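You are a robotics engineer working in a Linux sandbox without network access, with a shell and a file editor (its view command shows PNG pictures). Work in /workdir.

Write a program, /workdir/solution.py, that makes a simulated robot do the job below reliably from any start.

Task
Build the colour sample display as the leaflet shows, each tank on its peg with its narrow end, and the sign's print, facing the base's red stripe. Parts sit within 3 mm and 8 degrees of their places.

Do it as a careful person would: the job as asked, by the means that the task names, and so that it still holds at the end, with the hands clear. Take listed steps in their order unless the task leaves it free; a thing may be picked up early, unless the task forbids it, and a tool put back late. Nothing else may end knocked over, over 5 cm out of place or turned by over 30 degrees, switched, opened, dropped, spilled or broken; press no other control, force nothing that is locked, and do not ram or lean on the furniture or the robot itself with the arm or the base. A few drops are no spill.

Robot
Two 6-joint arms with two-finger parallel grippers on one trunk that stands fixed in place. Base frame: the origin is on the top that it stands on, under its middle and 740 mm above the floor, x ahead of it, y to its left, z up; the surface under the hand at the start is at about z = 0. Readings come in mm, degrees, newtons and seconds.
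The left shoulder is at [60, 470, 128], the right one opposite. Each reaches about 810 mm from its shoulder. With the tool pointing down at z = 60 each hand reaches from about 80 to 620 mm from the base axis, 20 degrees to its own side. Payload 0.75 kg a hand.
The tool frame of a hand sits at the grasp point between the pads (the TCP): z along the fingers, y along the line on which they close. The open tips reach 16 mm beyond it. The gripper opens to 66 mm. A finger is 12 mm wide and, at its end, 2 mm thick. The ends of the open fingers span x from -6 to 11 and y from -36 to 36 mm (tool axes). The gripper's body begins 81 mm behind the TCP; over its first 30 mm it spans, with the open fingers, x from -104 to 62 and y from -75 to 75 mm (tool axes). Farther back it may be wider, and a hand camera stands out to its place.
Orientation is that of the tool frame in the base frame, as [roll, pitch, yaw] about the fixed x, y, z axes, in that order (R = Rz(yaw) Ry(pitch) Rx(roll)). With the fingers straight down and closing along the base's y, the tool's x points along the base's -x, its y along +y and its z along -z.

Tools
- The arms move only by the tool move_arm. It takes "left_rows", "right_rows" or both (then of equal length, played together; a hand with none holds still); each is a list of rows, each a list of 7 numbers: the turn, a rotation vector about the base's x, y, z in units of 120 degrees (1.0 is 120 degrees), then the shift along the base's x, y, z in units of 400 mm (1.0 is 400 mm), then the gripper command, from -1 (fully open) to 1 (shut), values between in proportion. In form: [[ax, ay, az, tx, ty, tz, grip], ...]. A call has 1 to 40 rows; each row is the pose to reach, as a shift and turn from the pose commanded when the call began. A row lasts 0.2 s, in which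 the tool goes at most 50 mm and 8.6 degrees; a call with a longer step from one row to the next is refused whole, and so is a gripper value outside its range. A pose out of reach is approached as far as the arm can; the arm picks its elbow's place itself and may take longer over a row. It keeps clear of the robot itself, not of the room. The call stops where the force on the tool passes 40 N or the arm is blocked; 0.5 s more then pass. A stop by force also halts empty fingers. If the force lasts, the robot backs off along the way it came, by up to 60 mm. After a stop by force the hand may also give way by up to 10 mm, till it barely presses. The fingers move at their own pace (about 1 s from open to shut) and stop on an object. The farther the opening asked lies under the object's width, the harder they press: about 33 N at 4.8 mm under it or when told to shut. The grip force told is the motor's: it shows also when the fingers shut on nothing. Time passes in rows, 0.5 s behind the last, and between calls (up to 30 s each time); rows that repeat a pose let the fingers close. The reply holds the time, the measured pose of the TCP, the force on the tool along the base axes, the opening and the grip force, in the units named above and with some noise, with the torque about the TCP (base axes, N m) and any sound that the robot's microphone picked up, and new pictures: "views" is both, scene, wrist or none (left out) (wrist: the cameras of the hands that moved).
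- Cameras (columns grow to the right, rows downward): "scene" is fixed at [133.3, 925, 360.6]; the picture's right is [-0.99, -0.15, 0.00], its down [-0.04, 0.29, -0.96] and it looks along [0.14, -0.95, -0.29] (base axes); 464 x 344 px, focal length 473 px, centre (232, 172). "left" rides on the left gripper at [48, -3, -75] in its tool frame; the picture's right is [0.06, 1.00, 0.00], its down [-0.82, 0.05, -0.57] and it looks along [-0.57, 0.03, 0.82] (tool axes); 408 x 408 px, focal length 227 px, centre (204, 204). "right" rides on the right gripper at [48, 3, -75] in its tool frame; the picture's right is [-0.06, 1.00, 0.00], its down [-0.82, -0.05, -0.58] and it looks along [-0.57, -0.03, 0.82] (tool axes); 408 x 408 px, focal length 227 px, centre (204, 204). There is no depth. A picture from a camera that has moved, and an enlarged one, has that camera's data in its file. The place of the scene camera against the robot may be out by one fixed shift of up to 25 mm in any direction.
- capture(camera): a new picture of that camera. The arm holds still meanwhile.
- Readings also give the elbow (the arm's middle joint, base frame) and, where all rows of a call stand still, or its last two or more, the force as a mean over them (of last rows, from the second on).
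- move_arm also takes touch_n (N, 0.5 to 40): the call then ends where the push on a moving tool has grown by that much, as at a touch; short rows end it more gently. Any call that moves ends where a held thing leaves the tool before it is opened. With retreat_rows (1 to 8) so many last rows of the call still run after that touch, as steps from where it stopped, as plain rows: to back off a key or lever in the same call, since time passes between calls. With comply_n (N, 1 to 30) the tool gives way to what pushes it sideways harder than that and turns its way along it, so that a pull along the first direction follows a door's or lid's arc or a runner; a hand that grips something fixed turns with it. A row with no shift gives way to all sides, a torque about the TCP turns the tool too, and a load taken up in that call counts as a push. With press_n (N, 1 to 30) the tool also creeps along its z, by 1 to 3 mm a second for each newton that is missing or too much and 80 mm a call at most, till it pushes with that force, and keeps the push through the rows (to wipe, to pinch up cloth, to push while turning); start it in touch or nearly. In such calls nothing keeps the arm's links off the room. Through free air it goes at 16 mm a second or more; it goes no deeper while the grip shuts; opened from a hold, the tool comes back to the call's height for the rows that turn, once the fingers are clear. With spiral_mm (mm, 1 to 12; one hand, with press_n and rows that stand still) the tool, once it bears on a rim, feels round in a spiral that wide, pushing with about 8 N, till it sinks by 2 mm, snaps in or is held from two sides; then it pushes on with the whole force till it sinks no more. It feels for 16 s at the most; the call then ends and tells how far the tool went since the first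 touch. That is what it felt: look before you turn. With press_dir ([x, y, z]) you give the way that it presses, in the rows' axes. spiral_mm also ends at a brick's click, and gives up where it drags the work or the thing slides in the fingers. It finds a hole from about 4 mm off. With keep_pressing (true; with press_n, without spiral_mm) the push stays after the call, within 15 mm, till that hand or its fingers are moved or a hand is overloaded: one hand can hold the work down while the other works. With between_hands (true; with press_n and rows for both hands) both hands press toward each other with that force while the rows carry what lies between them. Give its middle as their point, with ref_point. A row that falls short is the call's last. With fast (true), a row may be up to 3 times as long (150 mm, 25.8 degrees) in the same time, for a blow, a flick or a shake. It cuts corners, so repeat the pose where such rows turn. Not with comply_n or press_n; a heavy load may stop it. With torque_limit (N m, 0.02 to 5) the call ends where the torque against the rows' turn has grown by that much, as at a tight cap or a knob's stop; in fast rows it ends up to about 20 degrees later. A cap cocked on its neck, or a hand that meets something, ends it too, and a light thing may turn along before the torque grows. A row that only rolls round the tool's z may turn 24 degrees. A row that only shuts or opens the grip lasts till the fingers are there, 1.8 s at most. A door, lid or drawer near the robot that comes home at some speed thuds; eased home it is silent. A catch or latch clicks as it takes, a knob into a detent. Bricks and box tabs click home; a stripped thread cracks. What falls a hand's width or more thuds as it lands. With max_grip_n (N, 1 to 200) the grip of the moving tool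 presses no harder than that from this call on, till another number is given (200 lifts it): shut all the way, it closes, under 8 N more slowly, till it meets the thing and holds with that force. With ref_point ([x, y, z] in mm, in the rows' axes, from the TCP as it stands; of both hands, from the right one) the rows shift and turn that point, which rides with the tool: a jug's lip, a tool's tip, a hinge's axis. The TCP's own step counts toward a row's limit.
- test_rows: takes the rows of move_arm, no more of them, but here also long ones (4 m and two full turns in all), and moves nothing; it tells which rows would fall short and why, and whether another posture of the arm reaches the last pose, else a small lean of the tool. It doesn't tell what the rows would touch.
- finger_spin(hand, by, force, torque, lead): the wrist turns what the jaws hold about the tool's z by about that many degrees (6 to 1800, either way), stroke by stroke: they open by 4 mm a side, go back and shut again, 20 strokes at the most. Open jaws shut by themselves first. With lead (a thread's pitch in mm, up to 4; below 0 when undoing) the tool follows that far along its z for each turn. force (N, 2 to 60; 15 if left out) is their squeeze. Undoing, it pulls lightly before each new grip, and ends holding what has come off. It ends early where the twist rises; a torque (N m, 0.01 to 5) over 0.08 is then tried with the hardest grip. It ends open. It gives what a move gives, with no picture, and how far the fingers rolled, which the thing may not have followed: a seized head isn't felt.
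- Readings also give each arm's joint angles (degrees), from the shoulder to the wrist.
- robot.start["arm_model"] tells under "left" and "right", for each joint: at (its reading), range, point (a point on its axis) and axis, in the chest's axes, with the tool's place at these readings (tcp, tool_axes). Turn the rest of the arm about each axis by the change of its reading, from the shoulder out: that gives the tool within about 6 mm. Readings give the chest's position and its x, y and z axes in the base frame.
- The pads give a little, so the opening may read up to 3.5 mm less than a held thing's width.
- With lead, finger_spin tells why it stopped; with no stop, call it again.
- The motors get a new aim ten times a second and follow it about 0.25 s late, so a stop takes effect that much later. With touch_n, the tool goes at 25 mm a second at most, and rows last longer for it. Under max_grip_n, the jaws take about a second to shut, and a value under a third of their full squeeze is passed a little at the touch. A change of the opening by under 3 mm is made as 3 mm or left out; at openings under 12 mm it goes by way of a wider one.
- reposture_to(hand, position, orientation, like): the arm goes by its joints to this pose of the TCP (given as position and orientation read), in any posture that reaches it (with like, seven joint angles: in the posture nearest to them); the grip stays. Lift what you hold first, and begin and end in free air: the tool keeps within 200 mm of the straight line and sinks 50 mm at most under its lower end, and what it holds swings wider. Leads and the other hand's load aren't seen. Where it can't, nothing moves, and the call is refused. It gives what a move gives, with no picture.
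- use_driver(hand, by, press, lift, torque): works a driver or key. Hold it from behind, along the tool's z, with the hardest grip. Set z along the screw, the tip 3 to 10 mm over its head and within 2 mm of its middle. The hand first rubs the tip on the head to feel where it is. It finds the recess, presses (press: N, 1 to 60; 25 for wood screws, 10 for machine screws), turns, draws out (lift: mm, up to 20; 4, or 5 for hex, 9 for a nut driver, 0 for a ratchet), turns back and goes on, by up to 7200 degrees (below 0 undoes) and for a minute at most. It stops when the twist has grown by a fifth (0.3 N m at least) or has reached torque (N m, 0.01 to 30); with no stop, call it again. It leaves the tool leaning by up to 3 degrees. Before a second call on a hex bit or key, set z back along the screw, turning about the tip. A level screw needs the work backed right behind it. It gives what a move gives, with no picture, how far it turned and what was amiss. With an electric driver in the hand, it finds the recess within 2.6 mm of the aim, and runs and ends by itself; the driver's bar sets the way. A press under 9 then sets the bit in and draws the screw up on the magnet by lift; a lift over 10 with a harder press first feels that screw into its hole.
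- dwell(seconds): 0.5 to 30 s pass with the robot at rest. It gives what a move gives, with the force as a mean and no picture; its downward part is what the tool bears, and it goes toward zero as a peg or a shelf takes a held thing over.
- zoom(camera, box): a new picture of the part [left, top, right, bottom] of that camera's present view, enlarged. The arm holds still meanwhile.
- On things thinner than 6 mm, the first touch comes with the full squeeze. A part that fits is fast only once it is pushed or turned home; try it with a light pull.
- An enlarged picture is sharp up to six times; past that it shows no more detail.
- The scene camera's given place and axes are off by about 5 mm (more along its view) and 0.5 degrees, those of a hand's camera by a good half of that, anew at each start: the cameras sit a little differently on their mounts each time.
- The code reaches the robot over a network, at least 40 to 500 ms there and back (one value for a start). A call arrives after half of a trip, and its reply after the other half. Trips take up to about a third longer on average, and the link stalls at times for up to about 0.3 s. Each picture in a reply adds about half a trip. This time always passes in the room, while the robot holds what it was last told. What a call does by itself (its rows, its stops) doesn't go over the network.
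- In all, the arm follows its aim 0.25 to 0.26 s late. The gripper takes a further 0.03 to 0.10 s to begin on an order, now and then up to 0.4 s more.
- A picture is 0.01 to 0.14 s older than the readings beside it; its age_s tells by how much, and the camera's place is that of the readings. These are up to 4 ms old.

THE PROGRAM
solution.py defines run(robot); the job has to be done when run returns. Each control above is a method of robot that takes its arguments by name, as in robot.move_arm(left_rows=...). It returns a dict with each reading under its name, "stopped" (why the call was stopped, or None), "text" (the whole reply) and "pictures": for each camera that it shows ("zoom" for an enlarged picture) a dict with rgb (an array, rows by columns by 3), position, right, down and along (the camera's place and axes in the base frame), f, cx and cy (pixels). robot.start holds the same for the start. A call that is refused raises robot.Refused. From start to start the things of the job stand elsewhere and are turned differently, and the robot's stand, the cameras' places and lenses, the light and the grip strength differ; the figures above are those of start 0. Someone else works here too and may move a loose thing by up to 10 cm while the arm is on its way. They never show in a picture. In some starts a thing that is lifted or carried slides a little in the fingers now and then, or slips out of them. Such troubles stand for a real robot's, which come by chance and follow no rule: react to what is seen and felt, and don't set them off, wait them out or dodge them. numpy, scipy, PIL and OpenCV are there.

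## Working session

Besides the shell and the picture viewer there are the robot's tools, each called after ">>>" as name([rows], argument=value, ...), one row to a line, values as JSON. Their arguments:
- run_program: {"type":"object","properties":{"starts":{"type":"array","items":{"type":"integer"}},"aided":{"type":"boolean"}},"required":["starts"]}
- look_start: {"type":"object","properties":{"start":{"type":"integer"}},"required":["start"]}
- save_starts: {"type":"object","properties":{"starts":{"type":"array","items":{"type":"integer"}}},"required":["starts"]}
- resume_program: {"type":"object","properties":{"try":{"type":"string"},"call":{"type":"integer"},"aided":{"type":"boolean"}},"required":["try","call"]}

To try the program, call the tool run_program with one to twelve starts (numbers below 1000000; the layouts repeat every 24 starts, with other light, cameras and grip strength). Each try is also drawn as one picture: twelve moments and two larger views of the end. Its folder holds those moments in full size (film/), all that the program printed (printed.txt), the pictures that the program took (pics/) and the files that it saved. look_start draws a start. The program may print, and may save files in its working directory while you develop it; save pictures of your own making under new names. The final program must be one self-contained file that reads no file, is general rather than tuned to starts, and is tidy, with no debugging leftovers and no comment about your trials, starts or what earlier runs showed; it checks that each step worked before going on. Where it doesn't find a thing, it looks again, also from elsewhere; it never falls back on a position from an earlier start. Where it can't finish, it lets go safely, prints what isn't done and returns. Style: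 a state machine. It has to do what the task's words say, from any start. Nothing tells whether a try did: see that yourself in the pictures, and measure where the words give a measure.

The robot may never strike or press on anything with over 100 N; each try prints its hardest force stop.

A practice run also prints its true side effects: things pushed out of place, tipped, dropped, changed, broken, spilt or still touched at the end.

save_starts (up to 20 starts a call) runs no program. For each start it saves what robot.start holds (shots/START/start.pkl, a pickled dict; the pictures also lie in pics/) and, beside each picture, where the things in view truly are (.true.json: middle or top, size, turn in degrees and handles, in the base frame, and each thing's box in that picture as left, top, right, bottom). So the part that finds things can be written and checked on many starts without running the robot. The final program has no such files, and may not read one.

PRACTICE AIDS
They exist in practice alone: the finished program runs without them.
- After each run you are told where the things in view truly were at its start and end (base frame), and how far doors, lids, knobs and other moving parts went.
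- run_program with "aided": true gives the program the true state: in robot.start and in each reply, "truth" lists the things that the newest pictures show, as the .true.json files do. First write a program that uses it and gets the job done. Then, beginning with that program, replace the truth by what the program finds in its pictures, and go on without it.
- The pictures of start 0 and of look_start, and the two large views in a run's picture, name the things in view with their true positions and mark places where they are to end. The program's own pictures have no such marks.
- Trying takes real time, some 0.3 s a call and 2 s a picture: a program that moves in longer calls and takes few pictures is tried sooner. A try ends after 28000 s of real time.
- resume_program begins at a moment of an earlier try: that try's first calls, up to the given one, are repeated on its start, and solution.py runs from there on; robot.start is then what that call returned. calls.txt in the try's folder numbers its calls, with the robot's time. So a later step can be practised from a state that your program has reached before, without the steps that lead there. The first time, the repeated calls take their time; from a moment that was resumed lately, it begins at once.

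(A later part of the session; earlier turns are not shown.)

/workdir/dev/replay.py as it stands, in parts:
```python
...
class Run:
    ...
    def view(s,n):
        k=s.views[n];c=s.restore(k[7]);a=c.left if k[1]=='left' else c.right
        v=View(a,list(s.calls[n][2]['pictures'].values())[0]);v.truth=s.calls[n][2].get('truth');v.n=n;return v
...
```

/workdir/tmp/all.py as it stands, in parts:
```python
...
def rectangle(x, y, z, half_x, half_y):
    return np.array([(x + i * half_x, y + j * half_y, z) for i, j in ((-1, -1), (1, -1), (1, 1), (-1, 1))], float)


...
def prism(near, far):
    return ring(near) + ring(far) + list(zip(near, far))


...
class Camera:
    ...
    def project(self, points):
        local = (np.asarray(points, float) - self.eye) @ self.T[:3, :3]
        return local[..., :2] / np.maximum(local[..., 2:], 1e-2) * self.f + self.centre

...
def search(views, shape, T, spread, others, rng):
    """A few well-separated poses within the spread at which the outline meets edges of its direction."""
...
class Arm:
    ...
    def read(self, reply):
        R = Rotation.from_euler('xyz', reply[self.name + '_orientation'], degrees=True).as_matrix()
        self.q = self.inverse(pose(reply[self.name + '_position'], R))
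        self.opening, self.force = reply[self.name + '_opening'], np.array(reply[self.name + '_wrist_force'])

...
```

>>> run_program(starts=[196,197,198,199,200,201,202,203,204,205,213,214], aided=true)

```text
start 196: the program ran to its end; ended at 1457 s after 712 calls; force stops 0; side effects: none; picture: runs/032_start196/film.png
truly, at the start (base frame, mm): black display base middle [298.0, -23.0, 10.0], turned -83.0 degrees; stepped side panel middle [329.0, 344.0, 64.0], turned -87.0 degrees; stepped side panel middle [327.0, 389.0, 64.0], turned -87.0 degrees; pegged shelf middle [412.0, 225.0, 23.0], turned 4.0 degrees; pegged shelf middle [391.0, -226.0, 23.0], turned 2.0 degrees; red sample tank middle [509.0, -420.0, 13.0], turned -90.0 degrees; orange sample tank middle [436.0, -331.0, 13.0], turned -73.0 degrees; yellow sample tank middle [301.0, -491.0, 13.0], turned -167.0 degrees; green sample tank middle [275.0, -311.0, 13.0], turned -57.0 degrees; blue sample tank middle [353.0, -393.0, 13.0], turned -22.0 degrees; purple sample tank middle [565.0, -361.0, 13.0], turned -84.0 degrees; black sample tank middle [197.0, -402.0, 13.0], turned -11.0 degrees; white sample tank middle [468.0, -113.0, 13.0], turned -130.0 degrees; teal header sign middle [322.0, 299.0, 40.0], turned 3.0 degrees; shelf rest middle [367.0, 228.0, 8.0], turned -12.0 degrees; shelf rest middle [391.0, -226.0, 8.0], turned 2.0 degrees
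truly, at the end (base frame, mm): black display base middle [298.0, -23.0, 10.0], turned -83.0 degrees; stepped side panel middle [294.0, 92.0, 66.0], turned -83.0 degrees; stepped side panel middle [320.0, -135.0, 66.0], turned -83.0 degrees; pegged shelf middle [262.0, -27.0, 57.0], turned -83.0 degrees; pegged shelf middle [327.0, -19.0, 95.0], turned -83.0 degrees; red sample tank middle [253.0, 54.0, 69.0], turned -83.0 degrees; orange sample tank middle [259.0, 0.0, 69.0], turned -84.0 degrees; yellow sample tank middle [266.0, -54.0, 69.0], turned -81.0 degrees; green sample tank middle [271.0, -108.0, 69.0], turned -84.0 degrees; blue sample tank middle [318.0, 61.0, 107.0], turned -83.0 degrees; purple sample tank middle [324.0, 7.0, 107.0], turned -84.0 degrees; black sample tank middle [330.0, -46.0, 107.0], turned -83.0 degrees; white sample tank middle [336.0, -100.0, 107.0], turned -85.0 degrees; teal header sign middle [368.0, -14.0, 132.0], turned -83.0 degrees; teal vinyl stripe middle [402.0, 486.0, 70.0], turned -180.0 degrees; short black film piece middle [380.0, 562.0, 70.0], turned -180.0 degrees

start 197: the program ran to its end; ended at 1460 s after 779 calls; force stops 0; side effects: none; picture: runs/032_start197/film.png
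truly, at the start (base frame, mm): black display base middle [304.0, 12.0, 10.0], turned 178.0 degrees; stepped side panel middle [461.0, 352.0, 64.0], turned -102.0 degrees; stepped side panel middle [471.0, 396.0, 64.0], turned -102.0 degrees; pegged shelf middle [377.0, 170.0, 23.0], turned 2.0 degrees; pegged shelf middle [247.0, -176.0, 7.0], turned -163.0 degrees; red sample tank middle [499.0, -142.0, 13.0], turned 159.0 degrees; orange sample tank middle [438.0, -378.0, 13.0], turned -66.0 degrees; yellow sample tank middle [582.0, -478.0, 13.0], turned 27.0 degrees; green sample tank middle [529.0, -393.0, 13.0], turned 63.0 degrees; blue sample tank middle [448.0, -285.0, 13.0], turned 85.0 degrees; purple sample tank middle [572.0, -284.0, 13.0], turned -118.0 degrees; black sample tank middle [198.0, -412.0, 13.0], turned 35.0 degrees; white sample tank middle [231.0, -327.0, 13.0], turned -124.0 degrees; teal header sign middle [443.0, 310.0, 40.0], turned -12.0 degrees; shelf rest middle [377.0, 170.0, 8.0], turned 2.0 degrees; shelf rest middle [376.0, -214.0, 8.0], turned -3.0 degrees
truly, at the end (base frame, mm): black display base middle [305.0, 17.0, 10.0], turned 179.0 degrees; stepped side panel middle [419.0, 5.0, 66.0], turned 179.0 degrees; stepped side panel middle [191.0, 11.0, 66.0], turned 179.0 degrees; pegged shelf middle [304.0, -11.0, 95.0], turned 179.0 degrees; pegged shelf middle [306.0, 53.0, 57.0], turned -1.0 degrees; red sample tank middle [387.0, 51.0, 69.0], turned 179.0 degrees; orange sample tank middle [333.0, 53.0, 69.0], turned 178.0 degrees; yellow sample tank middle [279.0, 54.0, 69.0], turned 178.0 degrees; green sample tank middle [225.0, 56.0, 69.0], turned 179.0 degrees; blue sample tank middle [385.0, -12.0, 107.0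], turned 179.0 degrees; purple sample tank middle [332.0, -11.0, 107.0], turned 179.0 degrees; black sample tank middle [277.0, -10.0, 107.0], turned 180.0 degrees; white sample tank middle [223.0, -8.0, 107.0], turned 179.0 degrees; teal header sign middle [303.0, -53.0, 132.0], turned 179.0 degrees; teal vinyl stripe middle [402.0, 486.0, 70.0], turned -180.0 degrees; slotted rack middle [451.0, 353.0, 9.0], turned -102.0 degrees

start 198: the program ran to its end; ended at 1820 s after 964 calls; force stops 0; side effects: none; picture: runs/032_start198/film.png
truly, at the start (base frame, mm): black display base middle [271.0, 43.0, 10.0], turned 168.0 degrees; stepped side panel middle [341.0, 355.0, 64.0], turned -74.0 degrees; stepped side panel middle [329.0, 398.0, 64.0], turned -74.0 degrees; pegged shelf middle [377.0, 225.0, 23.0], turned -7.0 degrees; pegged shelf middle [277.0, -129.0, 17.0], turned -179.0 degrees; red sample tank middle [359.0, -441.0, 13.0], turned 4.0 degrees; orange sample tank middle [316.0, -305.0, 13.0], turned -180.0 degrees; yellow sample tank middle [664.0, -272.0, 13.0], turned -105.0 degrees; green sample tank middle [215.0, -264.0, 13.0], turned -149.0 degrees; blue sample tank middle [20.0, -305.0, 13.0], turned 22.0 degrees; purple sample tank middle [483.0, -250.0, 13.0], turned -76.0 degrees; black sample tank middle [363.0, -226.0, 13.0], turned -92.0 degrees; white sample tank middle [427.0, -348.0, 13.0], turned 72.0 degrees; teal header sign middle [345.0, 309.0, 40.0], turned 16.0 degrees; shelf rest middle [356.0, -153.0, 8.0], turned 9.0 degrees; shelf rest middle [364.0, 221.0, 8.0], turned 16.0 degrees
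truly, at the end (base frame, mm): black display base middle [271.0, 43.0, 10.0], turned 168.0 degrees; stepped side panel middle [381.0, 12.0, 66.0], turned 168.0 degrees; stepped side panel middle [157.0, 58.0, 66.0], turned 168.0 degrees; pegged shelf middle [278.0, 78.0, 57.0], turned 168.0 degrees; pegged shelf middle [265.0, 16.0, 95.0], turned -12.0 degrees; red sample tank middle [358.0, 62.0, 69.0], turned 169.0 degrees; orange sample tank middle [305.0, 73.0, 69.0], turned 169.0 degrees; yellow sample tank middle [252.0, 84.0, 69.0], turned 168.0 degrees; green sample tank middle [70.0, -33.0, 13.0], turned 20.0 degrees; blue sample tank middle [345.0, 0.0, 107.0], turned 168.0 degrees; purple sample tank middle [292.0, 11.0, 107.0], turned 168.0 degrees; black sample tank middle [239.0, 22.0, 107.0], turned 168.0 degrees; white sample tank middle [187.0, 33.0, 107.0], turned 168.0 degrees; teal header sign middle [257.0, -25.0, 132.0], turned 168.0 degrees; teal vinyl stripe middle [352.0, 536.0, 70.0], turned -180.0 degrees; slotted rack middle [332.0, 352.0, 9.0], turned -74.0 degrees
Not done: green tank, there is no way to take it to its place.

start 199: the program ran to its end; ended at 1672 s after 920 calls; force stops 0; side effects: none; picture: runs/032_start199/film.png
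truly, at the start (base frame, mm): black display base middle [271.0, 36.0, 10.0], turned -87.0 degrees; stepped side panel middle [442.0, 392.0, 64.0], turned -86.0 degrees; stepped side panel middle [439.0, 437.0, 64.0], turned -86.0 degrees; pegged shelf middle [277.0, 242.0, 23.0], turned 1.0 degrees; pegged shelf middle [192.0, -170.0, 23.0], turned -7.0 degrees; red sample tank middle [376.0, -386.0, 13.0], turned 160.0 degrees; orange sample tank middle [610.0, -208.0, 13.0], turned 12.0 degrees; yellow sample tank middle [514.0, -234.0, 13.0], turned -60.0 degrees; green sample tank middle [140.0, -320.0, 13.0], turned -100.0 degrees; blue sample tank middle [415.0, -8.0, 13.0], turned -97.0 degrees; white sample tank middle [390.0, -278.0, 13.0], turned -70.0 degrees; teal header sign middle [437.0, 347.0, 40.0], turned 4.0 degrees; shelf rest middle [277.0, 242.0, 8.0], turned 1.0 degrees; shelf rest middle [234.0, -187.0, 8.0], turned -5.0 degrees; sample display leaflet middle [598.0, 73.0, 133.0], turned -94.0 degrees; slotted rack middle [434.0, 392.0, 9.0], turned -86.0 degrees
truly, at the end (base frame, mm): black display base middle [271.0, 36.0, 10.0], turned -87.0 degrees; stepped side panel middle [274.0, 150.0, 66.0], turned -87.0 degrees; stepped side panel middle [287.0, -77.0, 66.0], turned -87.0 degrees; pegged shelf middle [236.0, 34.0, 57.0], turned 93.0 degrees; pegged shelf middle [300.0, 38.0, 95.0], turned -87.0 degrees; red sample tank middle [231.0, 115.0, 69.0], turned -87.0 degrees; orange sample tank middle [235.0, 61.0, 69.0], turned -86.0 degrees; yellow sample tank middle [238.0, 7.0, 69.0], turned -87.0 degrees; green sample tank middle [241.0, -46.0, 69.0], turned -87.0 degrees; blue sample tank middle [295.0, 118.0, 107.0],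 turned -86.0 degrees; purple sample tank middle [299.0, 64.0, 107.0], turned -86.0 degrees; black sample tank middle [302.0, 10.0, 107.0], turned -87.0 degrees; white sample tank middle [305.0, -44.0, 107.0], turned -87.0 degrees; teal header sign middle [341.0, 40.0, 132.0], turned -87.0 degrees; teal vinyl stripe middle [352.0, 536.0, 70.0], turned -180.0 degrees; short black film piece middle [330.0, 612.0, 70.0], turned -180.0 degrees

start 200: the program ran to its end; ended at 1625 s after 804 calls; force stops 0; side effects: none; picture: runs/032_start200/film.png
truly, at the start (base frame, mm): black display base middle [256.0, 36.0, 10.0], turned -149.0 degrees; stepped side panel middle [357.0, 396.0, 64.0], turned -83.0 degrees; stepped side panel middle [351.0, 441.0, 64.0], turned -83.0 degrees; pegged shelf middle [310.0, 213.0, 16.0], turned 178.0 degrees; pegged shelf middle [407.0, -174.0, 23.0], turned 2.0 degrees; red sample tank middle [191.0, -364.0, 13.0], turned 151.0 degrees; orange sample tank middle [626.0, -258.0, 13.0], turned -17.0 degrees; yellow sample tank middle [490.0, -27.0, 13.0], turned -32.0 degrees; green sample tank middle [324.0, -278.0, 13.0], turned 138.0 degrees; blue sample tank middle [113.0, -247.0, 13.0], turned 166.0 degrees; purple sample tank middle [400.0, -341.0, 13.0], turned -117.0 degrees; black sample tank middle [196.0, -450.0, 13.0], turned 162.0 degrees; white sample tank middle [448.0, -434.0, 13.0], turned -75.0 degrees; teal header sign middle [353.0, 350.0, 40.0], turned 7.0 degrees; shelf rest middle [407.0, -174.0, 8.0], turned 2.0 degrees; shelf rest middle [310.0, 255.0, 8.0], turned -2.0 degrees
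truly, at the end (base frame, mm): black display base middle [256.0, 36.0, 10.0], turned -149.0 degrees; stepped side panel middle [358.0, 87.0, 66.0], turned -149.0 degrees; stepped side panel middle [164.0, -32.0, 66.0], turned -149.0 degrees; pegged shelf middle [238.0, 66.0, 57.0], turned 31.0 degrees; pegged shelf middle [271.0, 11.0, 95.0], turned -149.0 degrees; red sample tank middle [307.0, 108.0, 69.0], turned -146.0 degrees; orange sample tank middle [261.0, 80.0, 69.0], turned -148.0 degrees; yellow sample tank middle [215.0, 52.0, 69.0], turned -149.0 degrees; green sample tank middle [169.0, 25.0, 69.0], turned -148.0 degrees; blue sample tank middle [340.0, 53.0, 107.0], turned -149.0 degrees; purple sample tank middle [294.0, 25.0, 107.0], turned -149.0 degrees; black sample tank middle [248.0, -2.0, 107.0], turned -148.0 degrees; white sample tank middle [202.0, -30.0, 107.0], turned -149.0 degrees; teal header sign middle [293.0, -25.0, 132.0], turned -149.0 degrees; teal vinyl stripe middle [402.0, 536.0, 70.0], turned -180.0 degrees; slotted rack middle [347.0, 395.0, 9.0], turned -83.0 degrees

start 201: the program ran to its end; ended at 1188 s after 730 calls; force stops 0; side effects: none; picture: runs/032_start201/film.png
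truly, at the start (base frame, mm): black display base middle [273.0, 15.0, 10.0], turned 165.0 degrees; stepped side panel middle [451.0, 401.0, 64.0], turned -98.0 degrees; stepped side panel middle [458.0, 446.0, 64.0], turned -98.0 degrees; pegged shelf middle [428.0, 187.0, 23.0], turned -3.0 degrees; pegged shelf middle [262.0, -172.0, 23.0], turned 4.0 degrees; red sample tank middle [465.0, -376.0, 13.0], turned -110.0 degrees; orange sample tank middle [446.0, -311.0, 13.0], turned -126.0 degrees; yellow sample tank middle [523.0, -264.0, 13.0], turned 153.0 degrees; green sample tank middle [291.0, -423.0, 13.0], turned -10.0 degrees; blue sample tank middle [363.0, -273.0, 13.0], turned -153.0 degrees; purple sample tank middle [619.0, -260.0, 13.0], turned -128.0 degrees; black sample tank middle [96.0, -302.0, 13.0], turned -139.0 degrees; white sample tank middle [486.0, -108.0, 13.0], turned 35.0 degrees; teal header sign middle [436.0, 358.0, 40.0], turned -8.0 degrees; shelf rest middle [385.0, 201.0, 8.0], turned -11.0 degrees; shelf rest middle [352.0, -173.0, 8.0], turned 3.0 degrees
truly, at the end (base frame, mm): black display base middle [273.0, 15.0, 10.0], turned 165.0 degrees; stepped side panel middle [381.0, -22.0, 66.0], turned 165.0 degrees; stepped side panel middle [160.0, 36.0, 66.0], turned 165.0 degrees; pegged shelf middle [265.0, -12.0, 95.0], turned 165.0 degrees; pegged shelf middle [282.0, 50.0, 57.0], turned -15.0 degrees; red sample tank middle [361.0, 30.0, 69.0], turned 165.0 degrees; orange sample tank middle [308.0, 43.0, 69.0], turned 164.0 degrees; green sample tank middle [204.0, 70.0, 69.0], turned 165.0 degrees; blue sample tank middle [344.0, -33.0, 107.0], turned 165.0 degrees; purple sample tank middle [291.0, -19.0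, 107.0], turned 165.0 degrees; black sample tank middle [239.0, -6.0, 107.0], turned 165.0 degrees; white sample tank middle [187.0, 9.0, 107.0], turned 163.0 degrees; teal header sign middle [254.0, -52.0, 132.0], turned 165.0 degrees; teal vinyl stripe middle [402.0, 536.0, 70.0], turned -180.0 degrees; slotted rack middle [442.0, 402.0, 9.0], turned -98.0 degrees; shelf rest middle [385.0, 201.0, 8.0], turned -11.0 degrees

start 202: the program ran to its end; ended at 1408 s after 790 calls; force stops 0; side effects: none; picture: runs/032_start202/film.png
truly, at the start (base frame, mm): black display base middle [416.0, -7.0, 10.0], turned -76.0 degrees; stepped side panel middle [388.0, 354.0, 64.0], turned -76.0 degrees; stepped side panel middle [377.0, 397.0, 64.0], turned -76.0 degrees; pegged shelf middle [374.0, 206.0, 23.0], turned -4.0 degrees; pegged shelf middle [373.0, -235.0, 23.0], turned 3.0 degrees; red sample tank middle [278.0, -324.0, 13.0], turned 41.0 degrees; orange sample tank middle [466.0, -338.0, 13.0], turned 179.0 degrees; yellow sample tank middle [543.0, -485.0, 13.0], turned -143.0 degrees; green sample tank middle [190.0, -170.0, 13.0], turned -168.0 degrees; blue sample tank middle [411.0, -409.0, 13.0], turned 27.0 degrees; purple sample tank middle [569.0, -298.0, 13.0], turned 98.0 degrees; black sample tank middle [204.0, -419.0, 13.0], turned 163.0 degrees; white sample tank middle [200.0, -65.0, 13.0], turned -70.0 degrees; teal header sign middle [391.0, 308.0, 40.0], turned 14.0 degrees; shelf rest middle [373.0, -235.0, 8.0], turned 3.0 degrees; slotted rack middle [380.0, 351.0, 9.0], turned -76.0 degrees
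truly, at the end (base frame, mm): black display base middle [416.0, -7.0, 10.0], turned -76.0 degrees; stepped side panel middle [398.0, 107.0, 66.0], turned -76.0 degrees; stepped side panel middle [451.0, -115.0, 66.0], turned -77.0 degrees; pegged shelf middle [443.0, 0.0, 95.0], turned -76.0 degrees; pegged shelf middle [381.0, -14.0, 57.0], turned -76.0 degrees; red sample tank middle [363.0, 64.0, 69.0], turned -77.0 degrees; orange sample tank middle [375.0, 12.0, 69.0], turned -77.0 degrees; yellow sample tank middle [388.0, -40.0, 69.0], turned -76.0 degrees; green sample tank middle [401.0, -93.0, 69.0], turned -76.0 degrees; blue sample tank middle [424.0, 79.0, 107.0], turned -77.0 degrees; purple sample tank middle [437.0, 27.0, 107.0], turned -77.0 degrees; black sample tank middle [450.0, -25.0, 107.0], turned -76.0 degrees; white sample tank middle [463.0, -78.0, 107.0], turned -76.0 degrees; teal header sign middle [484.0, 10.0, 132.0], turned -77.0 degrees; teal vinyl stripe middle [402.0, 486.0, 70.0], turned -180.0 degrees; short black film piece middle [380.0, 562.0, 70.0], turned -180.0 degrees

start 203: the program ran to its end; ended at 1775 s after 834 calls; force stops 0; side effects: none; picture: runs/032_start203/film.png
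truly, at the start (base frame, mm): black display base middle [216.0, -6.0, 10.0], turned 105.0 degrees; stepped side panel middle [471.0, 362.0, 64.0], turned -97.0 degrees; stepped side panel middle [477.0, 407.0, 64.0], turned -97.0 degrees; pegged shelf middle [383.0, 233.0, 23.0], turned -1.0 degrees; pegged shelf middle [430.0, -51.0, 7.0], turned -91.0 degrees; red sample tank middle [81.0, -276.0, 13.0], turned 19.0 degrees; orange sample tank middle [226.0, -280.0, 13.0], turned 139.0 degrees; yellow sample tank middle [491.0, -489.0, 13.0], turned -46.0 degrees; green sample tank middle [350.0, -514.0, 13.0], turned 22.0 degrees; blue sample tank middle [547.0, -252.0, 13.0], turned 88.0 degrees; purple sample tank middle [351.0, -370.0, 13.0], turned -85.0 degrees; black sample tank middle [320.0, -297.0, 13.0], turned 108.0 degrees; white sample tank middle [597.0, -354.0, 13.0], turned -137.0 degrees; teal header sign middle [457.0, 319.0, 40.0], turned -7.0 degrees; shelf rest middle [380.0, -220.0, 8.0], turned 0.0 degrees; shelf rest middle [383.0, 233.0, 8.0], turned -1.0 degrees
truly, at the end (base frame, mm): black display base middle [216.0, -5.0, 10.0], turned 105.0 degrees; stepped side panel middle [236.0, -118.0, 66.0], turned 105.0 degrees; stepped side panel middle [179.0, 103.0, 66.0], turned 105.0 degrees; pegged shelf middle [189.0, -12.0, 95.0], turned -75.0 degrees; pegged shelf middle [251.0, 4.0, 57.0], turned 105.0 degrees; red sample tank middle [271.0, -74.0, 69.0], turned 104.0 degrees; orange sample tank middle [258.0, -23.0, 69.0], turned 105.0 degrees; yellow sample tank middle [244.0, 30.0, 69.0], turned 106.0 degrees; green sample tank middle [231.0, 82.0, 69.0], turned 105.0 degrees; blue sample tank middle [209.0, -90.0,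 107.0], turned 104.0 degrees; purple sample tank middle [196.0, -38.0, 107.0], turned 106.0 degrees; black sample tank middle [183.0, 14.0, 107.0], turned 105.0 degrees; white sample tank middle [169.0, 67.0, 107.0], turned 104.0 degrees; teal header sign middle [148.0, -22.0, 132.0], turned 105.0 degrees; teal vinyl stripe middle [402.0, 486.0, 70.0], turned -180.0 degrees; short black film piece middle [380.0, 562.0, 70.0], turned -180.0 degrees

start 204: the program ran to its end; ended at 1597 s after 771 calls; force stops 0; side effects: none; picture: runs/032_start204/film.png
truly, at the start (base frame, mm): black display base middle [253.0, -3.0, 10.0], turned 94.0 degrees; stepped side panel middle [326.0, 377.0, 64.0], turned -88.0 degrees; stepped side panel middle [325.0, 422.0, 64.0], turned -88.0 degrees; pegged shelf middle [296.0, 239.0, 23.0], turned -8.0 degrees; pegged shelf middle [462.0, -238.0, 22.0], turned 120.0 degrees; red sample tank middle [390.0, -475.0, 13.0], turned -151.0 degrees; orange sample tank middle [432.0, -46.0, 13.0], turned 16.0 degrees; yellow sample tank middle [672.0, -299.0, 13.0], turned 9.0 degrees; green sample tank middle [591.0, -431.0, 13.0], turned 143.0 degrees; blue sample tank middle [321.0, -353.0, 13.0], turned -54.0 degrees; purple sample tank middle [217.0, -309.0, 13.0], turned 148.0 degrees; black sample tank middle [208.0, -386.0, 13.0], turned -93.0 degrees; white sample tank middle [94.0, -112.0, 13.0], turned -75.0 degrees; teal header sign middle [319.0, 332.0, 40.0], turned 2.0 degrees; shelf rest middle [371.0, -223.0, 8.0], turned 3.0 degrees; sample display leaflet middle [669.0, -10.0, 133.0], turned -89.0 degrees
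truly, at the end (base frame, mm): black display base middle [253.0, -3.0, 10.0], turned 94.0 degrees; stepped side panel middle [251.0, -117.0, 66.0], turned 94.0 degrees; stepped side panel middle [236.0, 110.0, 66.0], turned 94.0 degrees; pegged shelf middle [289.0, 0.0, 57.0], turned -86.0 degrees; pegged shelf middle [225.0, -4.0, 95.0], turned -86.0 degrees; red sample tank middle [294.0, -81.0, 69.0], turned 95.0 degrees; orange sample tank middle [291.0, -27.0, 69.0], turned 94.0 degrees; yellow sample tank middle [288.0, 27.0, 69.0], turned 93.0 degrees; green sample tank middle [284.0, 81.0, 69.0], turned 93.0 degrees; purple sample tank middle [226.0, -31.0, 107.0], turned 94.0 degrees; black sample tank middle [223.0, 23.0, 107.0], turned 93.0 degrees; white sample tank middle [219.0, 77.0, 107.0], turned 94.0 degrees; teal header sign middle [183.0, -7.0, 132.0], turned 94.0 degrees; teal vinyl stripe middle [402.0, 486.0, 70.0], turned -180.0 degrees; short black film piece middle [380.0, 562.0, 70.0], turned -180.0 degrees; slotted rack middle [316.0, 378.0, 9.0], turned -88.0 degrees

start 205: the program ran to its end; ended at 1365 s after 637 calls; force stops 0; side effects: none; picture: runs/032_start205/film.png
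truly, at the start (base frame, mm): black display base middle [279.0, 34.0, 10.0], turned -23.0 degrees; stepped side panel middle [349.0, 407.0, 64.0], turned -75.0 degrees; stepped side panel middle [338.0, 450.0, 64.0], turned -75.0 degrees; pegged shelf middle [237.0, 245.0, 23.0], turned 3.0 degrees; pegged shelf middle [334.0, -204.0, 23.0], turned 1.0 degrees; red sample tank middle [142.0, -209.0, 13.0], turned -99.0 degrees; orange sample tank middle [419.0, -272.0, 13.0], turned 76.0 degrees; yellow sample tank middle [516.0, -437.0, 13.0], turned 89.0 degrees; blue sample tank middle [388.0, -367.0, 13.0], turned -87.0 degrees; purple sample tank middle [224.0, -395.0, 13.0], turned 171.0 degrees; black sample tank middle [254.0, -305.0, 13.0], turned 124.0 degrees; white sample tank middle [527.0, -237.0, 13.0], turned -143.0 degrees; teal header sign middle [352.0, 361.0, 40.0], turned 15.0 degrees; sample display leaflet middle [591.0, 71.0, 133.0], turned -93.0 degrees; shelf rest middle [334.0, -204.0, 8.0], turned 1.0 degrees; shelf rest middle [237.0, 245.0, 8.0], turned 3.0 degrees
truly, at the end (base frame, mm): black display base middle [279.0, 34.0, 10.0], turned -23.0 degrees; stepped side panel middle [178.0, 87.0, 66.0], turned -23.0 degrees; stepped side panel middle [388.0, -2.0, 66.0], turned -23.0 degrees; pegged shelf middle [291.0, 60.0, 95.0], turned -23.0 degrees; pegged shelf middle [266.0, 1.0, 57.0], turned 157.0 degrees; red sample tank middle [192.0, 33.0, 69.0], turned -23.0 degrees; orange sample tank middle [242.0, 12.0, 69.0], turned -24.0 degrees; yellow sample tank middle [291.0, -9.0, 69.0], turned -23.0 degrees; green sample tank middle [341.0, -30.0, 69.0], turned -23.0 degrees; blue sample tank middle [217.0, 92.0, 107.0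], turned -23.0 degrees; purple sample tank middle [266.0, 71.0, 107.0], turned -22.0 degrees; black sample tank middle [316.0, 50.0, 107.0], turned -24.0 degrees; white sample tank middle [366.0, 29.0, 107.0], turned -24.0 degrees; teal header sign middle [307.0, 99.0, 132.0], turned -23.0 degrees; teal vinyl stripe middle [352.0, 536.0, 70.0], turned -180.0 degrees; slotted rack middle [341.0, 404.0, 9.0], turned -75.0 degrees

start 213: the program ran to its end; ended at 1456 s after 799 calls; force stops 0; side effects: none; picture: runs/032_start213/film.png
truly, at the start (base frame, mm): black display base middle [377.0, 57.0, 10.0], turned 84.0 degrees; stepped side panel middle [351.0, 377.0, 64.0], turned -92.0 degrees; stepped side panel middle [353.0, 422.0, 64.0], turned -92.0 degrees; pegged shelf middle [341.0, 257.0, 23.0], turned 2.0 degrees; pegged shelf middle [342.0, -166.0, 23.0], turned 2.0 degrees; red sample tank middle [128.0, -252.0, 13.0], turned -84.0 degrees; orange sample tank middle [358.0, -413.0, 13.0], turned -82.0 degrees; yellow sample tank middle [530.0, -351.0, 13.0], turned 114.0 degrees; green sample tank middle [97.0, -326.0, 13.0], turned 3.0 degrees; blue sample tank middle [243.0, -418.0, 13.0], turned 0.0 degrees; purple sample tank middle [351.0, -310.0, 13.0], turned 48.0 degrees; black sample tank middle [116.0, -75.0, 13.0], turned -20.0 degrees; white sample tank middle [180.0, -61.0, 13.0], turned 177.0 degrees; teal header sign middle [340.0, 333.0, 40.0], turned -2.0 degrees; shelf rest middle [342.0, -166.0, 8.0], turned 2.0 degrees; sample display leaflet middle [621.0, 8.0, 133.0], turned -90.0 degrees
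truly, at the end (base frame, mm): black display base middle [377.0, 57.0, 10.0], turned 84.0 degrees; stepped side panel middle [356.0, -56.0, 66.0], turned 84.0 degrees; stepped side panel middle [381.0, 171.0, 66.0], turned 84.0 degrees; pegged shelf middle [414.0, 52.0, 57.0], turned 84.0 degrees; pegged shelf middle [350.0, 60.0, 95.0], turned 84.0 degrees; red sample tank middle [405.0, -28.0, 69.0], turned 84.0 degrees; orange sample tank middle [411.0, 25.0, 69.0], turned 83.0 degrees; yellow sample tank middle [417.0, 79.0, 69.0], turned 84.0 degrees; green sample tank middle [423.0, 133.0, 69.0], turned 83.0 degrees; blue sample tank middle [341.0, -21.0, 107.0], turned 84.0 degrees; purple sample tank middle [347.0, 33.0, 107.0], turned 84.0 degrees; black sample tank middle [353.0, 87.0, 107.0], turned 87.0 degrees; white sample tank middle [359.0, 140.0, 107.0], turned 86.0 degrees; teal header sign middle [308.0, 65.0, 132.0], turned 83.0 degrees; teal vinyl stripe middle [352.0, 536.0, 70.0], turned -180.0 degrees; slotted rack middle [342.0, 377.0, 9.0], turned -92.0 degrees

start 214: the program ran to its end; ended at 1758 s after 806 calls; force stops 0; side effects: none; picture: runs/032_start214/film.png
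truly, at the start (base frame, mm): black display base middle [276.0, 61.0, 10.0], turned 0.0 degrees; stepped side panel middle [413.0, 399.0, 64.0], turned -105.0 degrees; stepped side panel middle [425.0, 442.0, 64.0], turned -105.0 degrees; pegged shelf middle [295.0, 259.0, 23.0], turned 0.0 degrees; pegged shelf middle [339.0, -187.0, 23.0], turned -2.0 degrees; red sample tank middle [346.0, -304.0, 13.0], turned -92.0 degrees; orange sample tank middle [634.0, -213.0, 13.0], turned 125.0 degrees; yellow sample tank middle [436.0, -90.0, 13.0], turned -87.0 degrees; green sample tank middle [53.0, -203.0, 13.0], turned -44.0 degrees; blue sample tank middle [315.0, -69.0, 13.0], turned 72.0 degrees; purple sample tank middle [290.0, -428.0, 13.0], turned -148.0 degrees; black sample tank middle [143.0, -141.0, 13.0], turned 173.0 degrees; white sample tank middle [550.0, -213.0, 13.0], turned 50.0 degrees; teal header sign middle [392.0, 358.0, 40.0], turned -15.0 degrees; shelf rest middle [339.0, -187.0, 8.0], turned -2.0 degrees; sample display leaflet middle [581.0, 52.0, 133.0], turned -90.0 degrees
truly, at the end (base frame, mm): black display base middle [276.0, 61.0, 10.0], turned 0.0 degrees; stepped side panel middle [162.0, 71.0, 66.0], turned 0.0 degrees; stepped side panel middle [390.0, 70.0, 66.0], turned 0.0 degrees; pegged shelf middle [276.0, 89.0, 95.0], turned 180.0 degrees; pegged shelf middle [276.0, 26.0, 57.0], turned 180.0 degrees; red sample tank middle [195.0, 27.0, 69.0], turned -1.0 degrees; orange sample tank middle [249.0, 26.0, 69.0], turned -1.0 degrees; yellow sample tank middle [303.0, 25.0, 69.0], turned 0.0 degrees; green sample tank middle [357.0, 25.0, 69.0], turned -1.0 degrees; purple sample tank middle [249.0, 89.0,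 107.0], turned 0.0 degrees; black sample tank middle [303.0, 89.0, 107.0], turned 0.0 degrees; white sample tank middle [357.0, 88.0, 107.0], turned 1.0 degrees; teal header sign middle [276.0, 132.0, 132.0], turned 0.0 degrees; teal vinyl stripe middle [352.0, 536.0, 70.0], turned -180.0 degrees; slotted rack middle [404.0, 401.0, 9.0], turned -105.0 degrees; shelf rest middle [295.0, 259.0, 8.0], turned 0.0 degrees
```

```bash
cd /workdir; cat > dev/w8.py <<'EOF'
import sys,re,glob
for d in sorted(glob.glob(f'/workdir/runs/{sys.argv[1]}_start*')):
    on=False;row=[];print('##',d[-3:])
    for l in open(d+'/trace.txt'):
        t=re.sub(r'^\[\d+ (\d+)s\]\s*','',l.strip())
        if 'FORCED DROP' in t:
            if row: print('  ',' '.join(row))
            on=True;row=[t.split()[2],t.split()[4],'ban' if 'ban' in t else '',':'];last=None;continue
        if not on:
            if 'SETBACK' in t: print('   (other)',l.strip()[:110])
            continue
        if t.startswith('truth'):
            m=re.search(r'\(\[([^\]]*)\], ([-\d.]+), (\d+)\)',t);last=m and f't{m.group(3)}'
        if t.startswith('== pick'): row.append(f'[{last}]')
        if t.startswith('plan'):
            m=re.search(r"\('([\d.]+)', '(\w)\w+', '(\w+)', ([\d.]+)",t);row.append('NONE' if not m else f'{m.group(2)}{m.group(3)}/w{m.group(4)}/{float(m.group(1)):.0f}')
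        if t.startswith('closed'): row.append('c'+t.split()[1])
        if 'SETBACK' in t: row.append('!!'+t[12:].split(' openings')[0].replace('the ','')+'!!')
        if t.startswith('confirm True'): on=False;print('  ',' '.join(row));row=[]
    if row: print('  ',' '.join(row))
EOF
python3 dev/w8.py 032 | sed 's/!!part has left fingers!! //' | cut -c1-420
```

```text
## 196
   blue base  : rD/w29.5/6 [t0] c27.7 rD/w29.5/2
   purple base ban : rR0/w52/16 [t0] c50.7 rR0/w52/10 lD/w29.5/4 [t0] c28.0 lD/w29.5/2
   red base ban : rR0/w52/18 [t0] c50.7 rR0/w52/10 lD/w29.5/4 [t0] c28.0 lD/w29.5/2
## 197
   blue base ban : rR0/w52/22 [t0] !!fingers did not shut on part!! rR0/w29.5/23 [t0] c29.5 !!part has left fingers!! rD/w29.5/6 [t0] c27.7 rD/w29.5/4
   (other) [350 656s] !!! SETBACK the part is not where it was openings [66.1, 65.9]
   black base  : rR0/w52/21 [t0] c50.8 rR0/w52/10 rD/w29.5/4 [t0] c27.9 rD/w29.5/3
   red tank  : rR10/w52/9 [t103] c50.6 rR10/w52/3 rR0/w29.5/12 [t0] c27.9 rR0/w29.5/28 rR0/w29.5/13 [t0] c27.9 rR0/w29.5/11 lD/w29.5/4 [t0] c27.7 lD/w29.5/3
## 198
   (other) [296 541s] !!! SETBACK the part has shifted too far for this hold openings [65.9, 55.3]
   (other) [305 561s] !!! SETBACK the part does not show in the other hand openings [65.9, 55.3]
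   red fixtures ban : rR0/w29.5/22 [t0] c27.7 !!stopped in row 4 (right hand): held thing left tool; commanded pose is now measured one!! rR0/w29.5/20 [t0] c28.0 rR0/w29.5/13 !!stopped in row 4 (right hand): held thing left tool; commanded pose is now measured one!! rR70/w28/22 [t125] c25.3 rR70/w28/16 rR40/w52/14 [t125] !!part has shifted too far for this hold!! rR40/w52/17 [t125] !!fingers did not shut on part!! rR
   yellow tank  : rR110/w31/23 [t139] c31.6 rR110/w31/20 rR40/w52/12 [t103] c50.7 rR40/w52/6 rR0/w52/17 [t0] c50.8 rR0/w52/12 lD/w29.5/5 [t0] c28.0 lD/w29.5/3
   green tank  : NONE !!there is no way to take it to its place!! NONE !!there is no way to take it to its place!! NONE !!there is no way to take it to its place!! NONE !!there is no way to take it to its place!! NONE !!there is no way to take it to its place!! NONE !!there is no way to take it to its place!! lD/w3/2 [t0] c2.0 lD/w3/1
## 199
   black base  : rR90/w52/28 [t125] c50.9 rR90/w52/18 rR110/w31/24 [t125] c31.7 rR110/w31/20 rR30/w52/12 [t125] c50.9 rR30/w52/4 rD/w29.5/4 [t0] c28.1 rD/w29.5/3
   yellow fixtures ban : rR0/w52/22 [t0] c49.2 rR0/w52/11 lD/w29.5/4 [t0] c27.8 lD/w29.5/2
   green base  : rR90/w52/25 [t125] c50.9 rR80/w52/19 rR40/w52/14 [t125] !!fingers did not shut on part!! rR40/w52/20 [t125] !!fingers did not shut on part!! rR40/w52/17 [t125] !!fingers did not shut on part!! rR30/w52/13 [t125] !!fingers did not shut on part!! rR30/w52/18 [t125] c50.9 rR30/w52/8 rD/w29.5/5 [t0] c28.1 rD/w29.5/3
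## 200
   purple tank ban : rD/w29.5/5 [t0] c27.9 rD/w29.5/3
   white base  : rR10/w52/9 [t103] c50.8 rR10/w52/3 rD/w29.5/3 [t0] c28.0 rD/w29.5/3
   red base  : rR30/w52/10 [t125] c50.7 rR30/w52/4 rR0/w29.5/13 [t0] c27.9 rR0/w29.5/12 lD/w29.5/6 [t0] c28.0 lD/w29.5/3
## 201
   blue base ban : rR0/w29.5/17 [t0] c27.7 rR0/w29.5/10 rD/w29.5/4 [t0] c27.9 rD/w29.5/4
   white base ban : rD/w29.5/2
   green tank  : rR0/w29.5/15 [t0] c27.9 rR0/w29.5/14 lD/w29.5/6 [t0] c27.7 lD/w29.5/3
## 202
   blue tank  : rR0/w29.5/12 [t0] c27.9 rR0/w29.5/9 lD/w29.5/3 [t0] c27.9 lD/w29.5/2
   white base  : rR20/w52/10 [t98] c50.5 rR20/w52/4 rD/w29.5/4 [t0] c27.9 rD/w29.5/2
   yellow tank ban : rR110/w31/23 [t125] c31.5 rR110/w31/20 rR40/w52/16 [t125] !!fingers did not shut on part!! rR20/w52/9 [t98] c50.7 rR10/w52/3 !!part has shifted too far for this hold!! rR20/w52/6 rD/w29.5/4 [t0] c27.9 rD/w29.5/3
## 203
   purple base ban : rR70/w28/21 [t125] c26.1 rR70/w28/16 rR50/w52/22 [t125] c50.8 rR50/w52/14 rD/w29.5/5 [t0] c28.1 rD/w29.5/3
   black fixtures  : rR110/w31/23 [t125] c31.7 rR110/w31/20 rR30/w52/10 [t125] c50.5 rR30/w52/5 rD/w29.5/4 [t0] c28.1 rD/w29.5/2
   red tank ban : rR110/w31/25 [t0] !!part is not where it was!! rR110/w31/26 [t0] !!part is not where it was!! rD/w29.5/6 [t0] c27.7 rD/w29.5/5
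## 204
   blue tank ban : rR110/w31/26 [t167] c33.1 rR110/w31/20 rR10/w52/9 [t103] c50.7 rR10/w52/3 rD/w29.5/3 [t0] c28.1 rD/w29.5/2
   red base  : rR20/w52/9 [t103] c50.7 rR20/w52/3 rD/w29.5/4 [t0] c28.1 rD/w29.5/2
   orange fixtures  : rD/w29.5/10 [t0] c28.1 rD/w29.5/5
## 205
   purple tank  : rD/w29.5/16 [t0] c27.8 rD/w29.5/5
   yellow base  : rD/w29.5/5 [t0] c28.1 rD/w29.5/3
   green base  : rR10/w52/8 [t98] c50.8 rR10/w52/3 rD/w29.5/4 [t0] c27.8 rD/w29.5/2
## 213
   white tank  : rR40/w52/12 [t104] c50.7 rR40/w52/5 lD/w29.5/9 [t0] c28.1 lD/w29.5/3
   red tank  : rD/w29.5/9 [t0] c27.8 rD/w29.5/7
   orange base ban : rR70/w28/18 [t106] c25.5 rR70/w28/16 rR30/w52/11 [t125] c50.7 rR30/w52/5 rR0/w29.5/14 [t0] c27.8 rR0/w29.5/12 lD/w29.5/6 [t0] c27.8 lD/w29.5/5
   (other) [682 1246s] !!! SETBACK the part is not where it was openings [44.8, 45.1]
## 214
   purple base ban : rR70/w28/18 [t139] !!part is not where it was!! rR70/w28/18 [t139] !!part is not where it was!! rR110/w31/22 [t139] c31.7 rR110/w31/20 rR30/w52/10 [t103] c50.9 rR30/w52/5 rR0/w29.5/14 [t0] c28.1 rR0/w29.5/10 lD/w29.5/4 [t0] c28.1 lD/w29.5/2
   yellow base  : rR40/w52/16 [t139] c50.9 rR40/w52/7 rD/w29.5/4 [t0] c28.1 rD/w29.5/2
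   green base ban : lD/w29.5/5 [t0] c28.1 lD/w29.5/3
```

```bash
cd /workdir; grep -n "FORCED DROP green" -A75 runs/032_start199/trace.txt | grep -E "truth|recognise|plan|settle|SETBACK|closed|in hand" | cut -c1-235; echo; grep -n "FORCED DROP green" -A16 runs/032_start198/trace.txt | cut -c1-200
```

```text
335-[722 1293s] !!! SETBACK the part has left the fingers openings [44.9, 0.0]
337-[729 1309s]  recognise green tank False [ 384.3 -129.2   12.1] y160.6 t71.1 d [0. 0. 0. 0. 0. 0.] q [0.11, 0.08] 1.5s
338-[729 1309s]    truth [([352.0, -131.0, 12.0], -118.0, 125)] believed [ 396.  -131.6   16.2]
340-[732 1319s]  recognise green tank True [ 351.8 -137.3   19.3] y85.1 t123.4 d [ -71.8 -127.4  -75.     1.7  -12.6   19.4] q [0.49, 0.51, 0.52, 0.69, 0.89, 0.6, 0.89, 0.68, 0.69, 0.49, 0.55, 0.55, 0.52, 0.43, 0.49, 0.5] 10.3s
341-[732 1319s]    truth [([352.0, -131.0, 12.0], -118.0, 125)] believed [ 354.  -127.    12.4]
342-[732 1319s]  plan ('24.7', 'right', 'R90', 52, array([0. , 0. , 4.5]), 'lean 138', 'goal [ 502.9 -282.8   14.4]') 2.1s
344-[734 1336s]  recognise green tank True [ 352.1 -136.7   18.7] y79.2 t123.7 d [-0.9 -2.3 -1.2  0.3  0.7 -0.6] q [0.81] 0.1s
345-[734 1336s]    truth [([352.0, -131.0, 12.0], -118.0, 125)] believed [ 354.8 -126.5   11.7]
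346-[737 1341s]   settle 2 steps, off 1.2 F 3.3
347-[738 1342s]   closed 50.9
348-[740 1345s]  plan ('18.9', 'right', 'R80', 52, array([-0.3,  0. ,  4. ]), 'lean 138', 'goal [ 455.6 -215.3   13.9]') 0.3s
350-[742 1348s]   in hand True [(0.91, array([-0.8,  1.4,  1.6, -0.1,  1.8, -0.7]))]
353-[754 1364s]  recognise green tank True [ 457.4 -204.3   18.3] y101.4 t122.9 d [-122.9   -4.4    3.6    3.1   -1.3   18.3] q [0.59, 0.44, 0.59, 0.6, 0.86, 0.48, 0.84, 0.61, 0.58, 0.45, 0.47, 0.64, 0.47, 0.59, 0.48, 0.29] 9.8s
354-[754 1364s]    truth [([452.0, -200.0, 12.0], -98.0, 125)] believed [ 456.3 -193.7   11.4]
355-[754 1364s]  plan ('13.5', 'right', 'R40', 52, array([-6.,  0.,  7.]), 'lean 90', 'goal [ 499.  -481.6    9.1]') 1.1s
357-[756 1378s]  recognise green tank True [ 457.5 -204.4   18.3] y105.8 t124.0 d [-1.3  1.9  0.6  0.1 -0.2  0. ] q [0.86] 0.1s
358-[756 1378s]    truth [([452.0, -200.0, 12.0], -98.0, 125)] believed [ 456.  -194.1   11.3]
359-[760 1383s]   settle 3 steps, off 1.2 F -1.9
360-[761 1384s] !!! SETBACK the fingers did not shut on the part openings [44.9, 0.0]
362-[766 1393s]  recognise green tank True [ 472.3 -225.    17.2] y98.3 t123.5 d [  0.5   0.5  -8.5  14.8 -20.6  -1.1] q [0.89, 0.13] 1.3s
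363-[766 1393s]    truth [([467.0, -221.0, 12.0], -106.0, 125)] believed [ 472.4 -214.4   10.3]
364-[766 1393s]  plan ('20.1', 'right', 'R40', 52, array([-6.6,  0. ,  7. ]), 'lean 97', 'goal [ 492.6 -301.3    9.1]') 1.1s
366-[768 1398s]  recognise green tank True [ 471.9 -224.5   16.5] y95.1 t124.4 d [-0.9 -1.7  0.1 -0.4  0.4 -0.7] q [0.85] 0.1s
367-[768 1398s]    truth [([467.0, -221.0, 12.0], -106.0, 125)] believed [ 472.2 -214.1    9.4]
368-[774 1406s]   settle 5 steps, off 1.6 F -2.2
369-[775 1408s] !!! SETBACK the fingers did not shut on the part openings [44.9, 0.0]
371-[780 1416s]  recognise green tank True [ 484.9 -245.    17.6] y117.7 t123.2 d [  0.9   2.   19.2  12.9 -20.4   1. ] q [0.36, 0.1, 0.57, 0.17, 0.34, 0.57, 0.87, 0.52, 0.6, 0.32, 0.38, 0.16, 0.37, 0.35, 0.3, 0.34] 11.8s
372-[780 1416s]    truth [([477.0, -241.0, 12.0], -88.0, 125)] believed [ 481.4 -235.    10.7]
373-[780 1416s]  plan ('16.7', 'right', 'R40', 52, array([-6.6,  0. ,  7. ]), 'lean 83', 'goal [ 457.8 -294.9    9.1]') 1.1s
375-[782 1434s]  recognise green tank True [ 485.1 -244.    18.1] y117.5 t126.6 d [-3.5 -0.1 -2.2  0.2  0.9  0.5] q [0.9] 0.1s
376-[782 1434s]    truth [([477.0, -241.0, 12.0], -88.0, 125)] believed [ 482.  -234.4   10.6]
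377-[785 1438s]   settle 2 steps, off 1.1 F 1.3
378-[786 1440s] !!! SETBACK the fingers did not shut on the part openings [44.9, 0.0]
380-[792 1450s]  recognise green tank True [ 504.1 -257.2   18.9] y145.1 t123.5 d [  3.1   1.   28.9  19.  -13.2   0.8] q [0.4, 0.34, 0.46, 0.44, 0.35, 0.36, 0.32, 0.46, 0.49, 0.54, 0.4, 0.31, 0.56, 0.36, 0.61, 0.47, 0.45, 0.38, 0.44, 
381-[792 1450s]    truth [([492.0, -256.0, 12.0], -60.0, 125)] believed [ 496.5 -249.9   12. ]
382-[792 1450s]  plan ('13.2', 'right', 'R30', 52, array([-7.3,  0. ,  7. ]), 'lean 69', 'goal [ 101.5 -252.8    7.1]') 1.9s
384-[796 1478s]  recognise green tank True [ 503.9 -254.    19.5] y148.9 t129.7 d [-7.1 -1.7 -3.7 -0.3  3.2  0.6] q [0.87] 0.5s
385-[796 1478s]    truth [([492.0, -256.0, 12.0], -60.0, 125)] believed [ 497.  -247.2   11.5]
386-[799 1483s]   settle 2 steps, off 1.3 F 2.8
387-[800 1484s] !!! SETBACK the fingers did not shut on the part openings [44.9, 0.0]
389-[807 1496s]  recognise green tank True [ 521.8 -258.4   15.8] y147.6 t124.4 d [ 8.  -0.1 10.6 17.9 -4.4 -3.7] q [0.87, 0.39] 1.3s
390-[807 1496s]    truth [([508.0, -259.0, 12.0], -53.0, 125)] believed [ 513.7 -251.9    8.7]
391-[807 1496s]  plan ('17.7', 'right', 'R30', 52, array([-0.6,  0. ,  7. ]), 'lean 83', 'goal [ 458.3 -481.8    7.1]') 1.7s
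393-[810 1509s]  recognise green tank True [ 522.5 -258.6   15.9] y146.1 t124.9 d [ 0.5 -1.   0.3  0.7 -0.1  0. ] q [0.86] 0.1s
394-[810 1509s]    truth [([508.0, -259.0, 12.0], -53.0, 125)] believed [ 514.4 -252.     8.7]
395-[814 1514s]   settle 3 steps, off 1.7 F 2.5
396-[815 1516s]   closed 50.9
397-[817 1519s]  plan ('7.5', 'right', 'R30', 52, array([1.8, 0. , 7.8]), 'lean 83', 'goal [ 504.4 -489.     7.1]') 0.5s
399-[820 1527s]   in hand True [(0.85, array([ 0. ,  0. ,  0.4, -0.3,  0.8,  0.2]))]
402-[834 1544s]  recognise green tank True [ 506.7 -490.5   -0.3] y-87.9 t0.1 d [-0.1 -0.   1.6  2.1  4.8 -0.3] q [0.81, 0.38, 0.79, 0.68, 0.62, 0.64, 0.62, 0.5, 0.57, 0.4, 0.5, 0.54, 0.46, 0.53, 0.41, 0.52] 10.3s
403-[834 1544s]    truth [([496.0, -497.0, 13.0], -89.0, 0)] believed [ 506.8 -490.4   12.4]
404-[834 1544s]  plan ('5.2', 'right', 'D', 29.5, array([0., 8., 7.]), 'lean 0', 'goal [242.3 -44.5  56.1]') 0.2s
406-[837 1561s]  recognise green tank True [ 506.1 -490.8   -0.3] y-88.8 t0.1 d [ 0.   0.  -0.8 -0.6 -0.3 -0. ] q [0.82] 0.1s
407-[837 1561s]    truth [([496.0, -497.0, 13.0], -89.0, 0)] believed [ 506.2 -490.8   12.3]
408-[841 1566s]   settle 3 steps, off 0.5 F 2.5
409-[842 1567s]   closed 28.1

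437:[870 1608s] FORCED DROP green tank tank [104.  -41.9  46.7] y139.3 t66.2 
438-[874 1614s] !!! SETBACK the part has left the fingers openings [44.0, 0.0]
439-[876 1616s] == find_part green tank
440-[879 1622s]  recognise green tank False [103.5 -42.4  12. ] y138.6 t66.4 d [0. 0. 0. 0. 0. 0.] q [0.35, 0.36, 0.44, 0.42, 0.29, 0.36, 0.32, 0.29, 0.32, 0.24, 0.31, 0.39, 0.29, 0.42, 0.43, 0.41, 0.
441-[879 1622s]    truth [([70.0, -33.0, 13.0], 20.0, 0)] believed [112.9 -49.3  17.1]
442-[880 1622s]  identify green tank [ 70.2 -32.9   0.1] y22.5 t0.1 0.7s
443-[882 1648s]  recognise green tank True [ 70.7 -33.7  -0. ] y20.0 t0.0 d [ 0.1 -0.1 -2.5  0.5 -0.8 -0.1] q [0.76, 0.52, 0.76, 0.64, 0.64, 0.61, 0.59, 0.62, 0.6, 0.54, 0.72, 0.47, 0.53, 0.52, 0.45, 
444-[882 1648s]    truth [([70.0, -33.0, 13.0], 20.0, 0)] believed [ 70.6 -33.5  12.6]
445-[882 1648s]  plan None 0.8s
446-[882 1648s] !!! SETBACK there is no way to take it to its place openings [44.0, 65.9]
447-[882 1648s] == find_part green tank
448-[885 1678s]  recognise green tank True [ 70.8 -34.7  -0.1] y20.2 t0.1 d [-0.  -0.   0.1  0.1 -1.  -0.1] q [0.89, 0.51] 0.7s
449-[885 1678s]    truth [([70.0, -33.0, 13.0], 20.0, 0)] believed [ 70.7 -34.5  12.5]
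450-[885 1678s]  plan None 0.8s
451-[885 1678s] !!! SETBACK there is no way to take it to its place openings [44.0, 65.9]
452-[885 1678s] == find_part green tank
453-[887 1682s]  recognise green tank True [ 71.  -35.   -0.1] y18.6 t0.1 d [ 0.  -0.1 -1.5  0.3 -0.3  0. ] q [0.79, 0.59, 0.75, 0.55, 0.62, 0.71, 0.61, 0.69, 0.62, 0.58, 0.71, 0.51, 0.58, 0.49, 0.41,
```

```bash
cd /workdir; cat > dev/w9.py <<'EOF'
import sys,re,glob
for d in sorted(glob.glob('/workdir/runs/0[123]*_start*/trace.txt')):
    if int(d.split('/')[-2][:3])<14: continue
    plan=None;L=open(d).read().split('\n')
    for i,l in enumerate(L):
        if '  plan (' in l: plan=l
        if '== pick' in l and plan and ', 52,' in plan:
            res=next((x for x in L[i+1:] if 'closed' in x or 'SETBACK' in x),'')
            rec=next((x for x in L[i+1:] if 'recognise' in x),'');m=re.search(r' t([\d.]+) d',rec)
            if 'closed' in res or 'fingers' in res: print(d.split('/')[-2],re.search(r'array\((.*?)\)',plan).group(1),re.search(r'lean \d+',plan).group(0),m and m.group(1),re.sub(r'^\[.*?\]\s*','',res)[:50])
EOF
python3 dev/w9.py | awk '{$1=substr($1,1,3) substr($1,10); print}' | sed 's/!!! SETBACK the fingers/XX/' | cut -c1-80 | sort -k2 | column -c 200 | head -70
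```

```text
bash: column: command not found
```

```bash
cd /workdir/dev; python3 - <<'EOF'
from replay import *
from PIL import Image
R=Run('32_198');ims=[]
ns=[n for n in sorted(R.views) if 876<=n<=900][:6]
for n in ns:
    v=R.view(n);im=v.rgb.copy();im=cv2.resize(im,(600,600),interpolation=cv2.INTER_CUBIC);k=600/v.rgb.shape[0]
    for a,b in prism(rectangle(-47.5,0,0,102.5,55),rectangle(-47.5,0,100,102.5,55)):
        P=np.linspace(a,b,60);ok=(P-v.eye)@v.T[:3,2]>10
        for u in v.project(P[ok]): 
            if abs(u).max()<2000: cv2.circle(im,tuple(((u+.5)*k).astype(int).tolist()),1,(255,0,255),-1)
    ims.append(Image.fromarray(im))
S=Image.new('RGB',(1800,1200))
for i,im in enumerate(ims): S.paste(im,(600*(i%3),600*(i//3)))
S.resize((1500,1000)).save('../tmp/v.png');print(ns)
EOF
```

```text
[879, 880, 882, 885, 887, 889]
```

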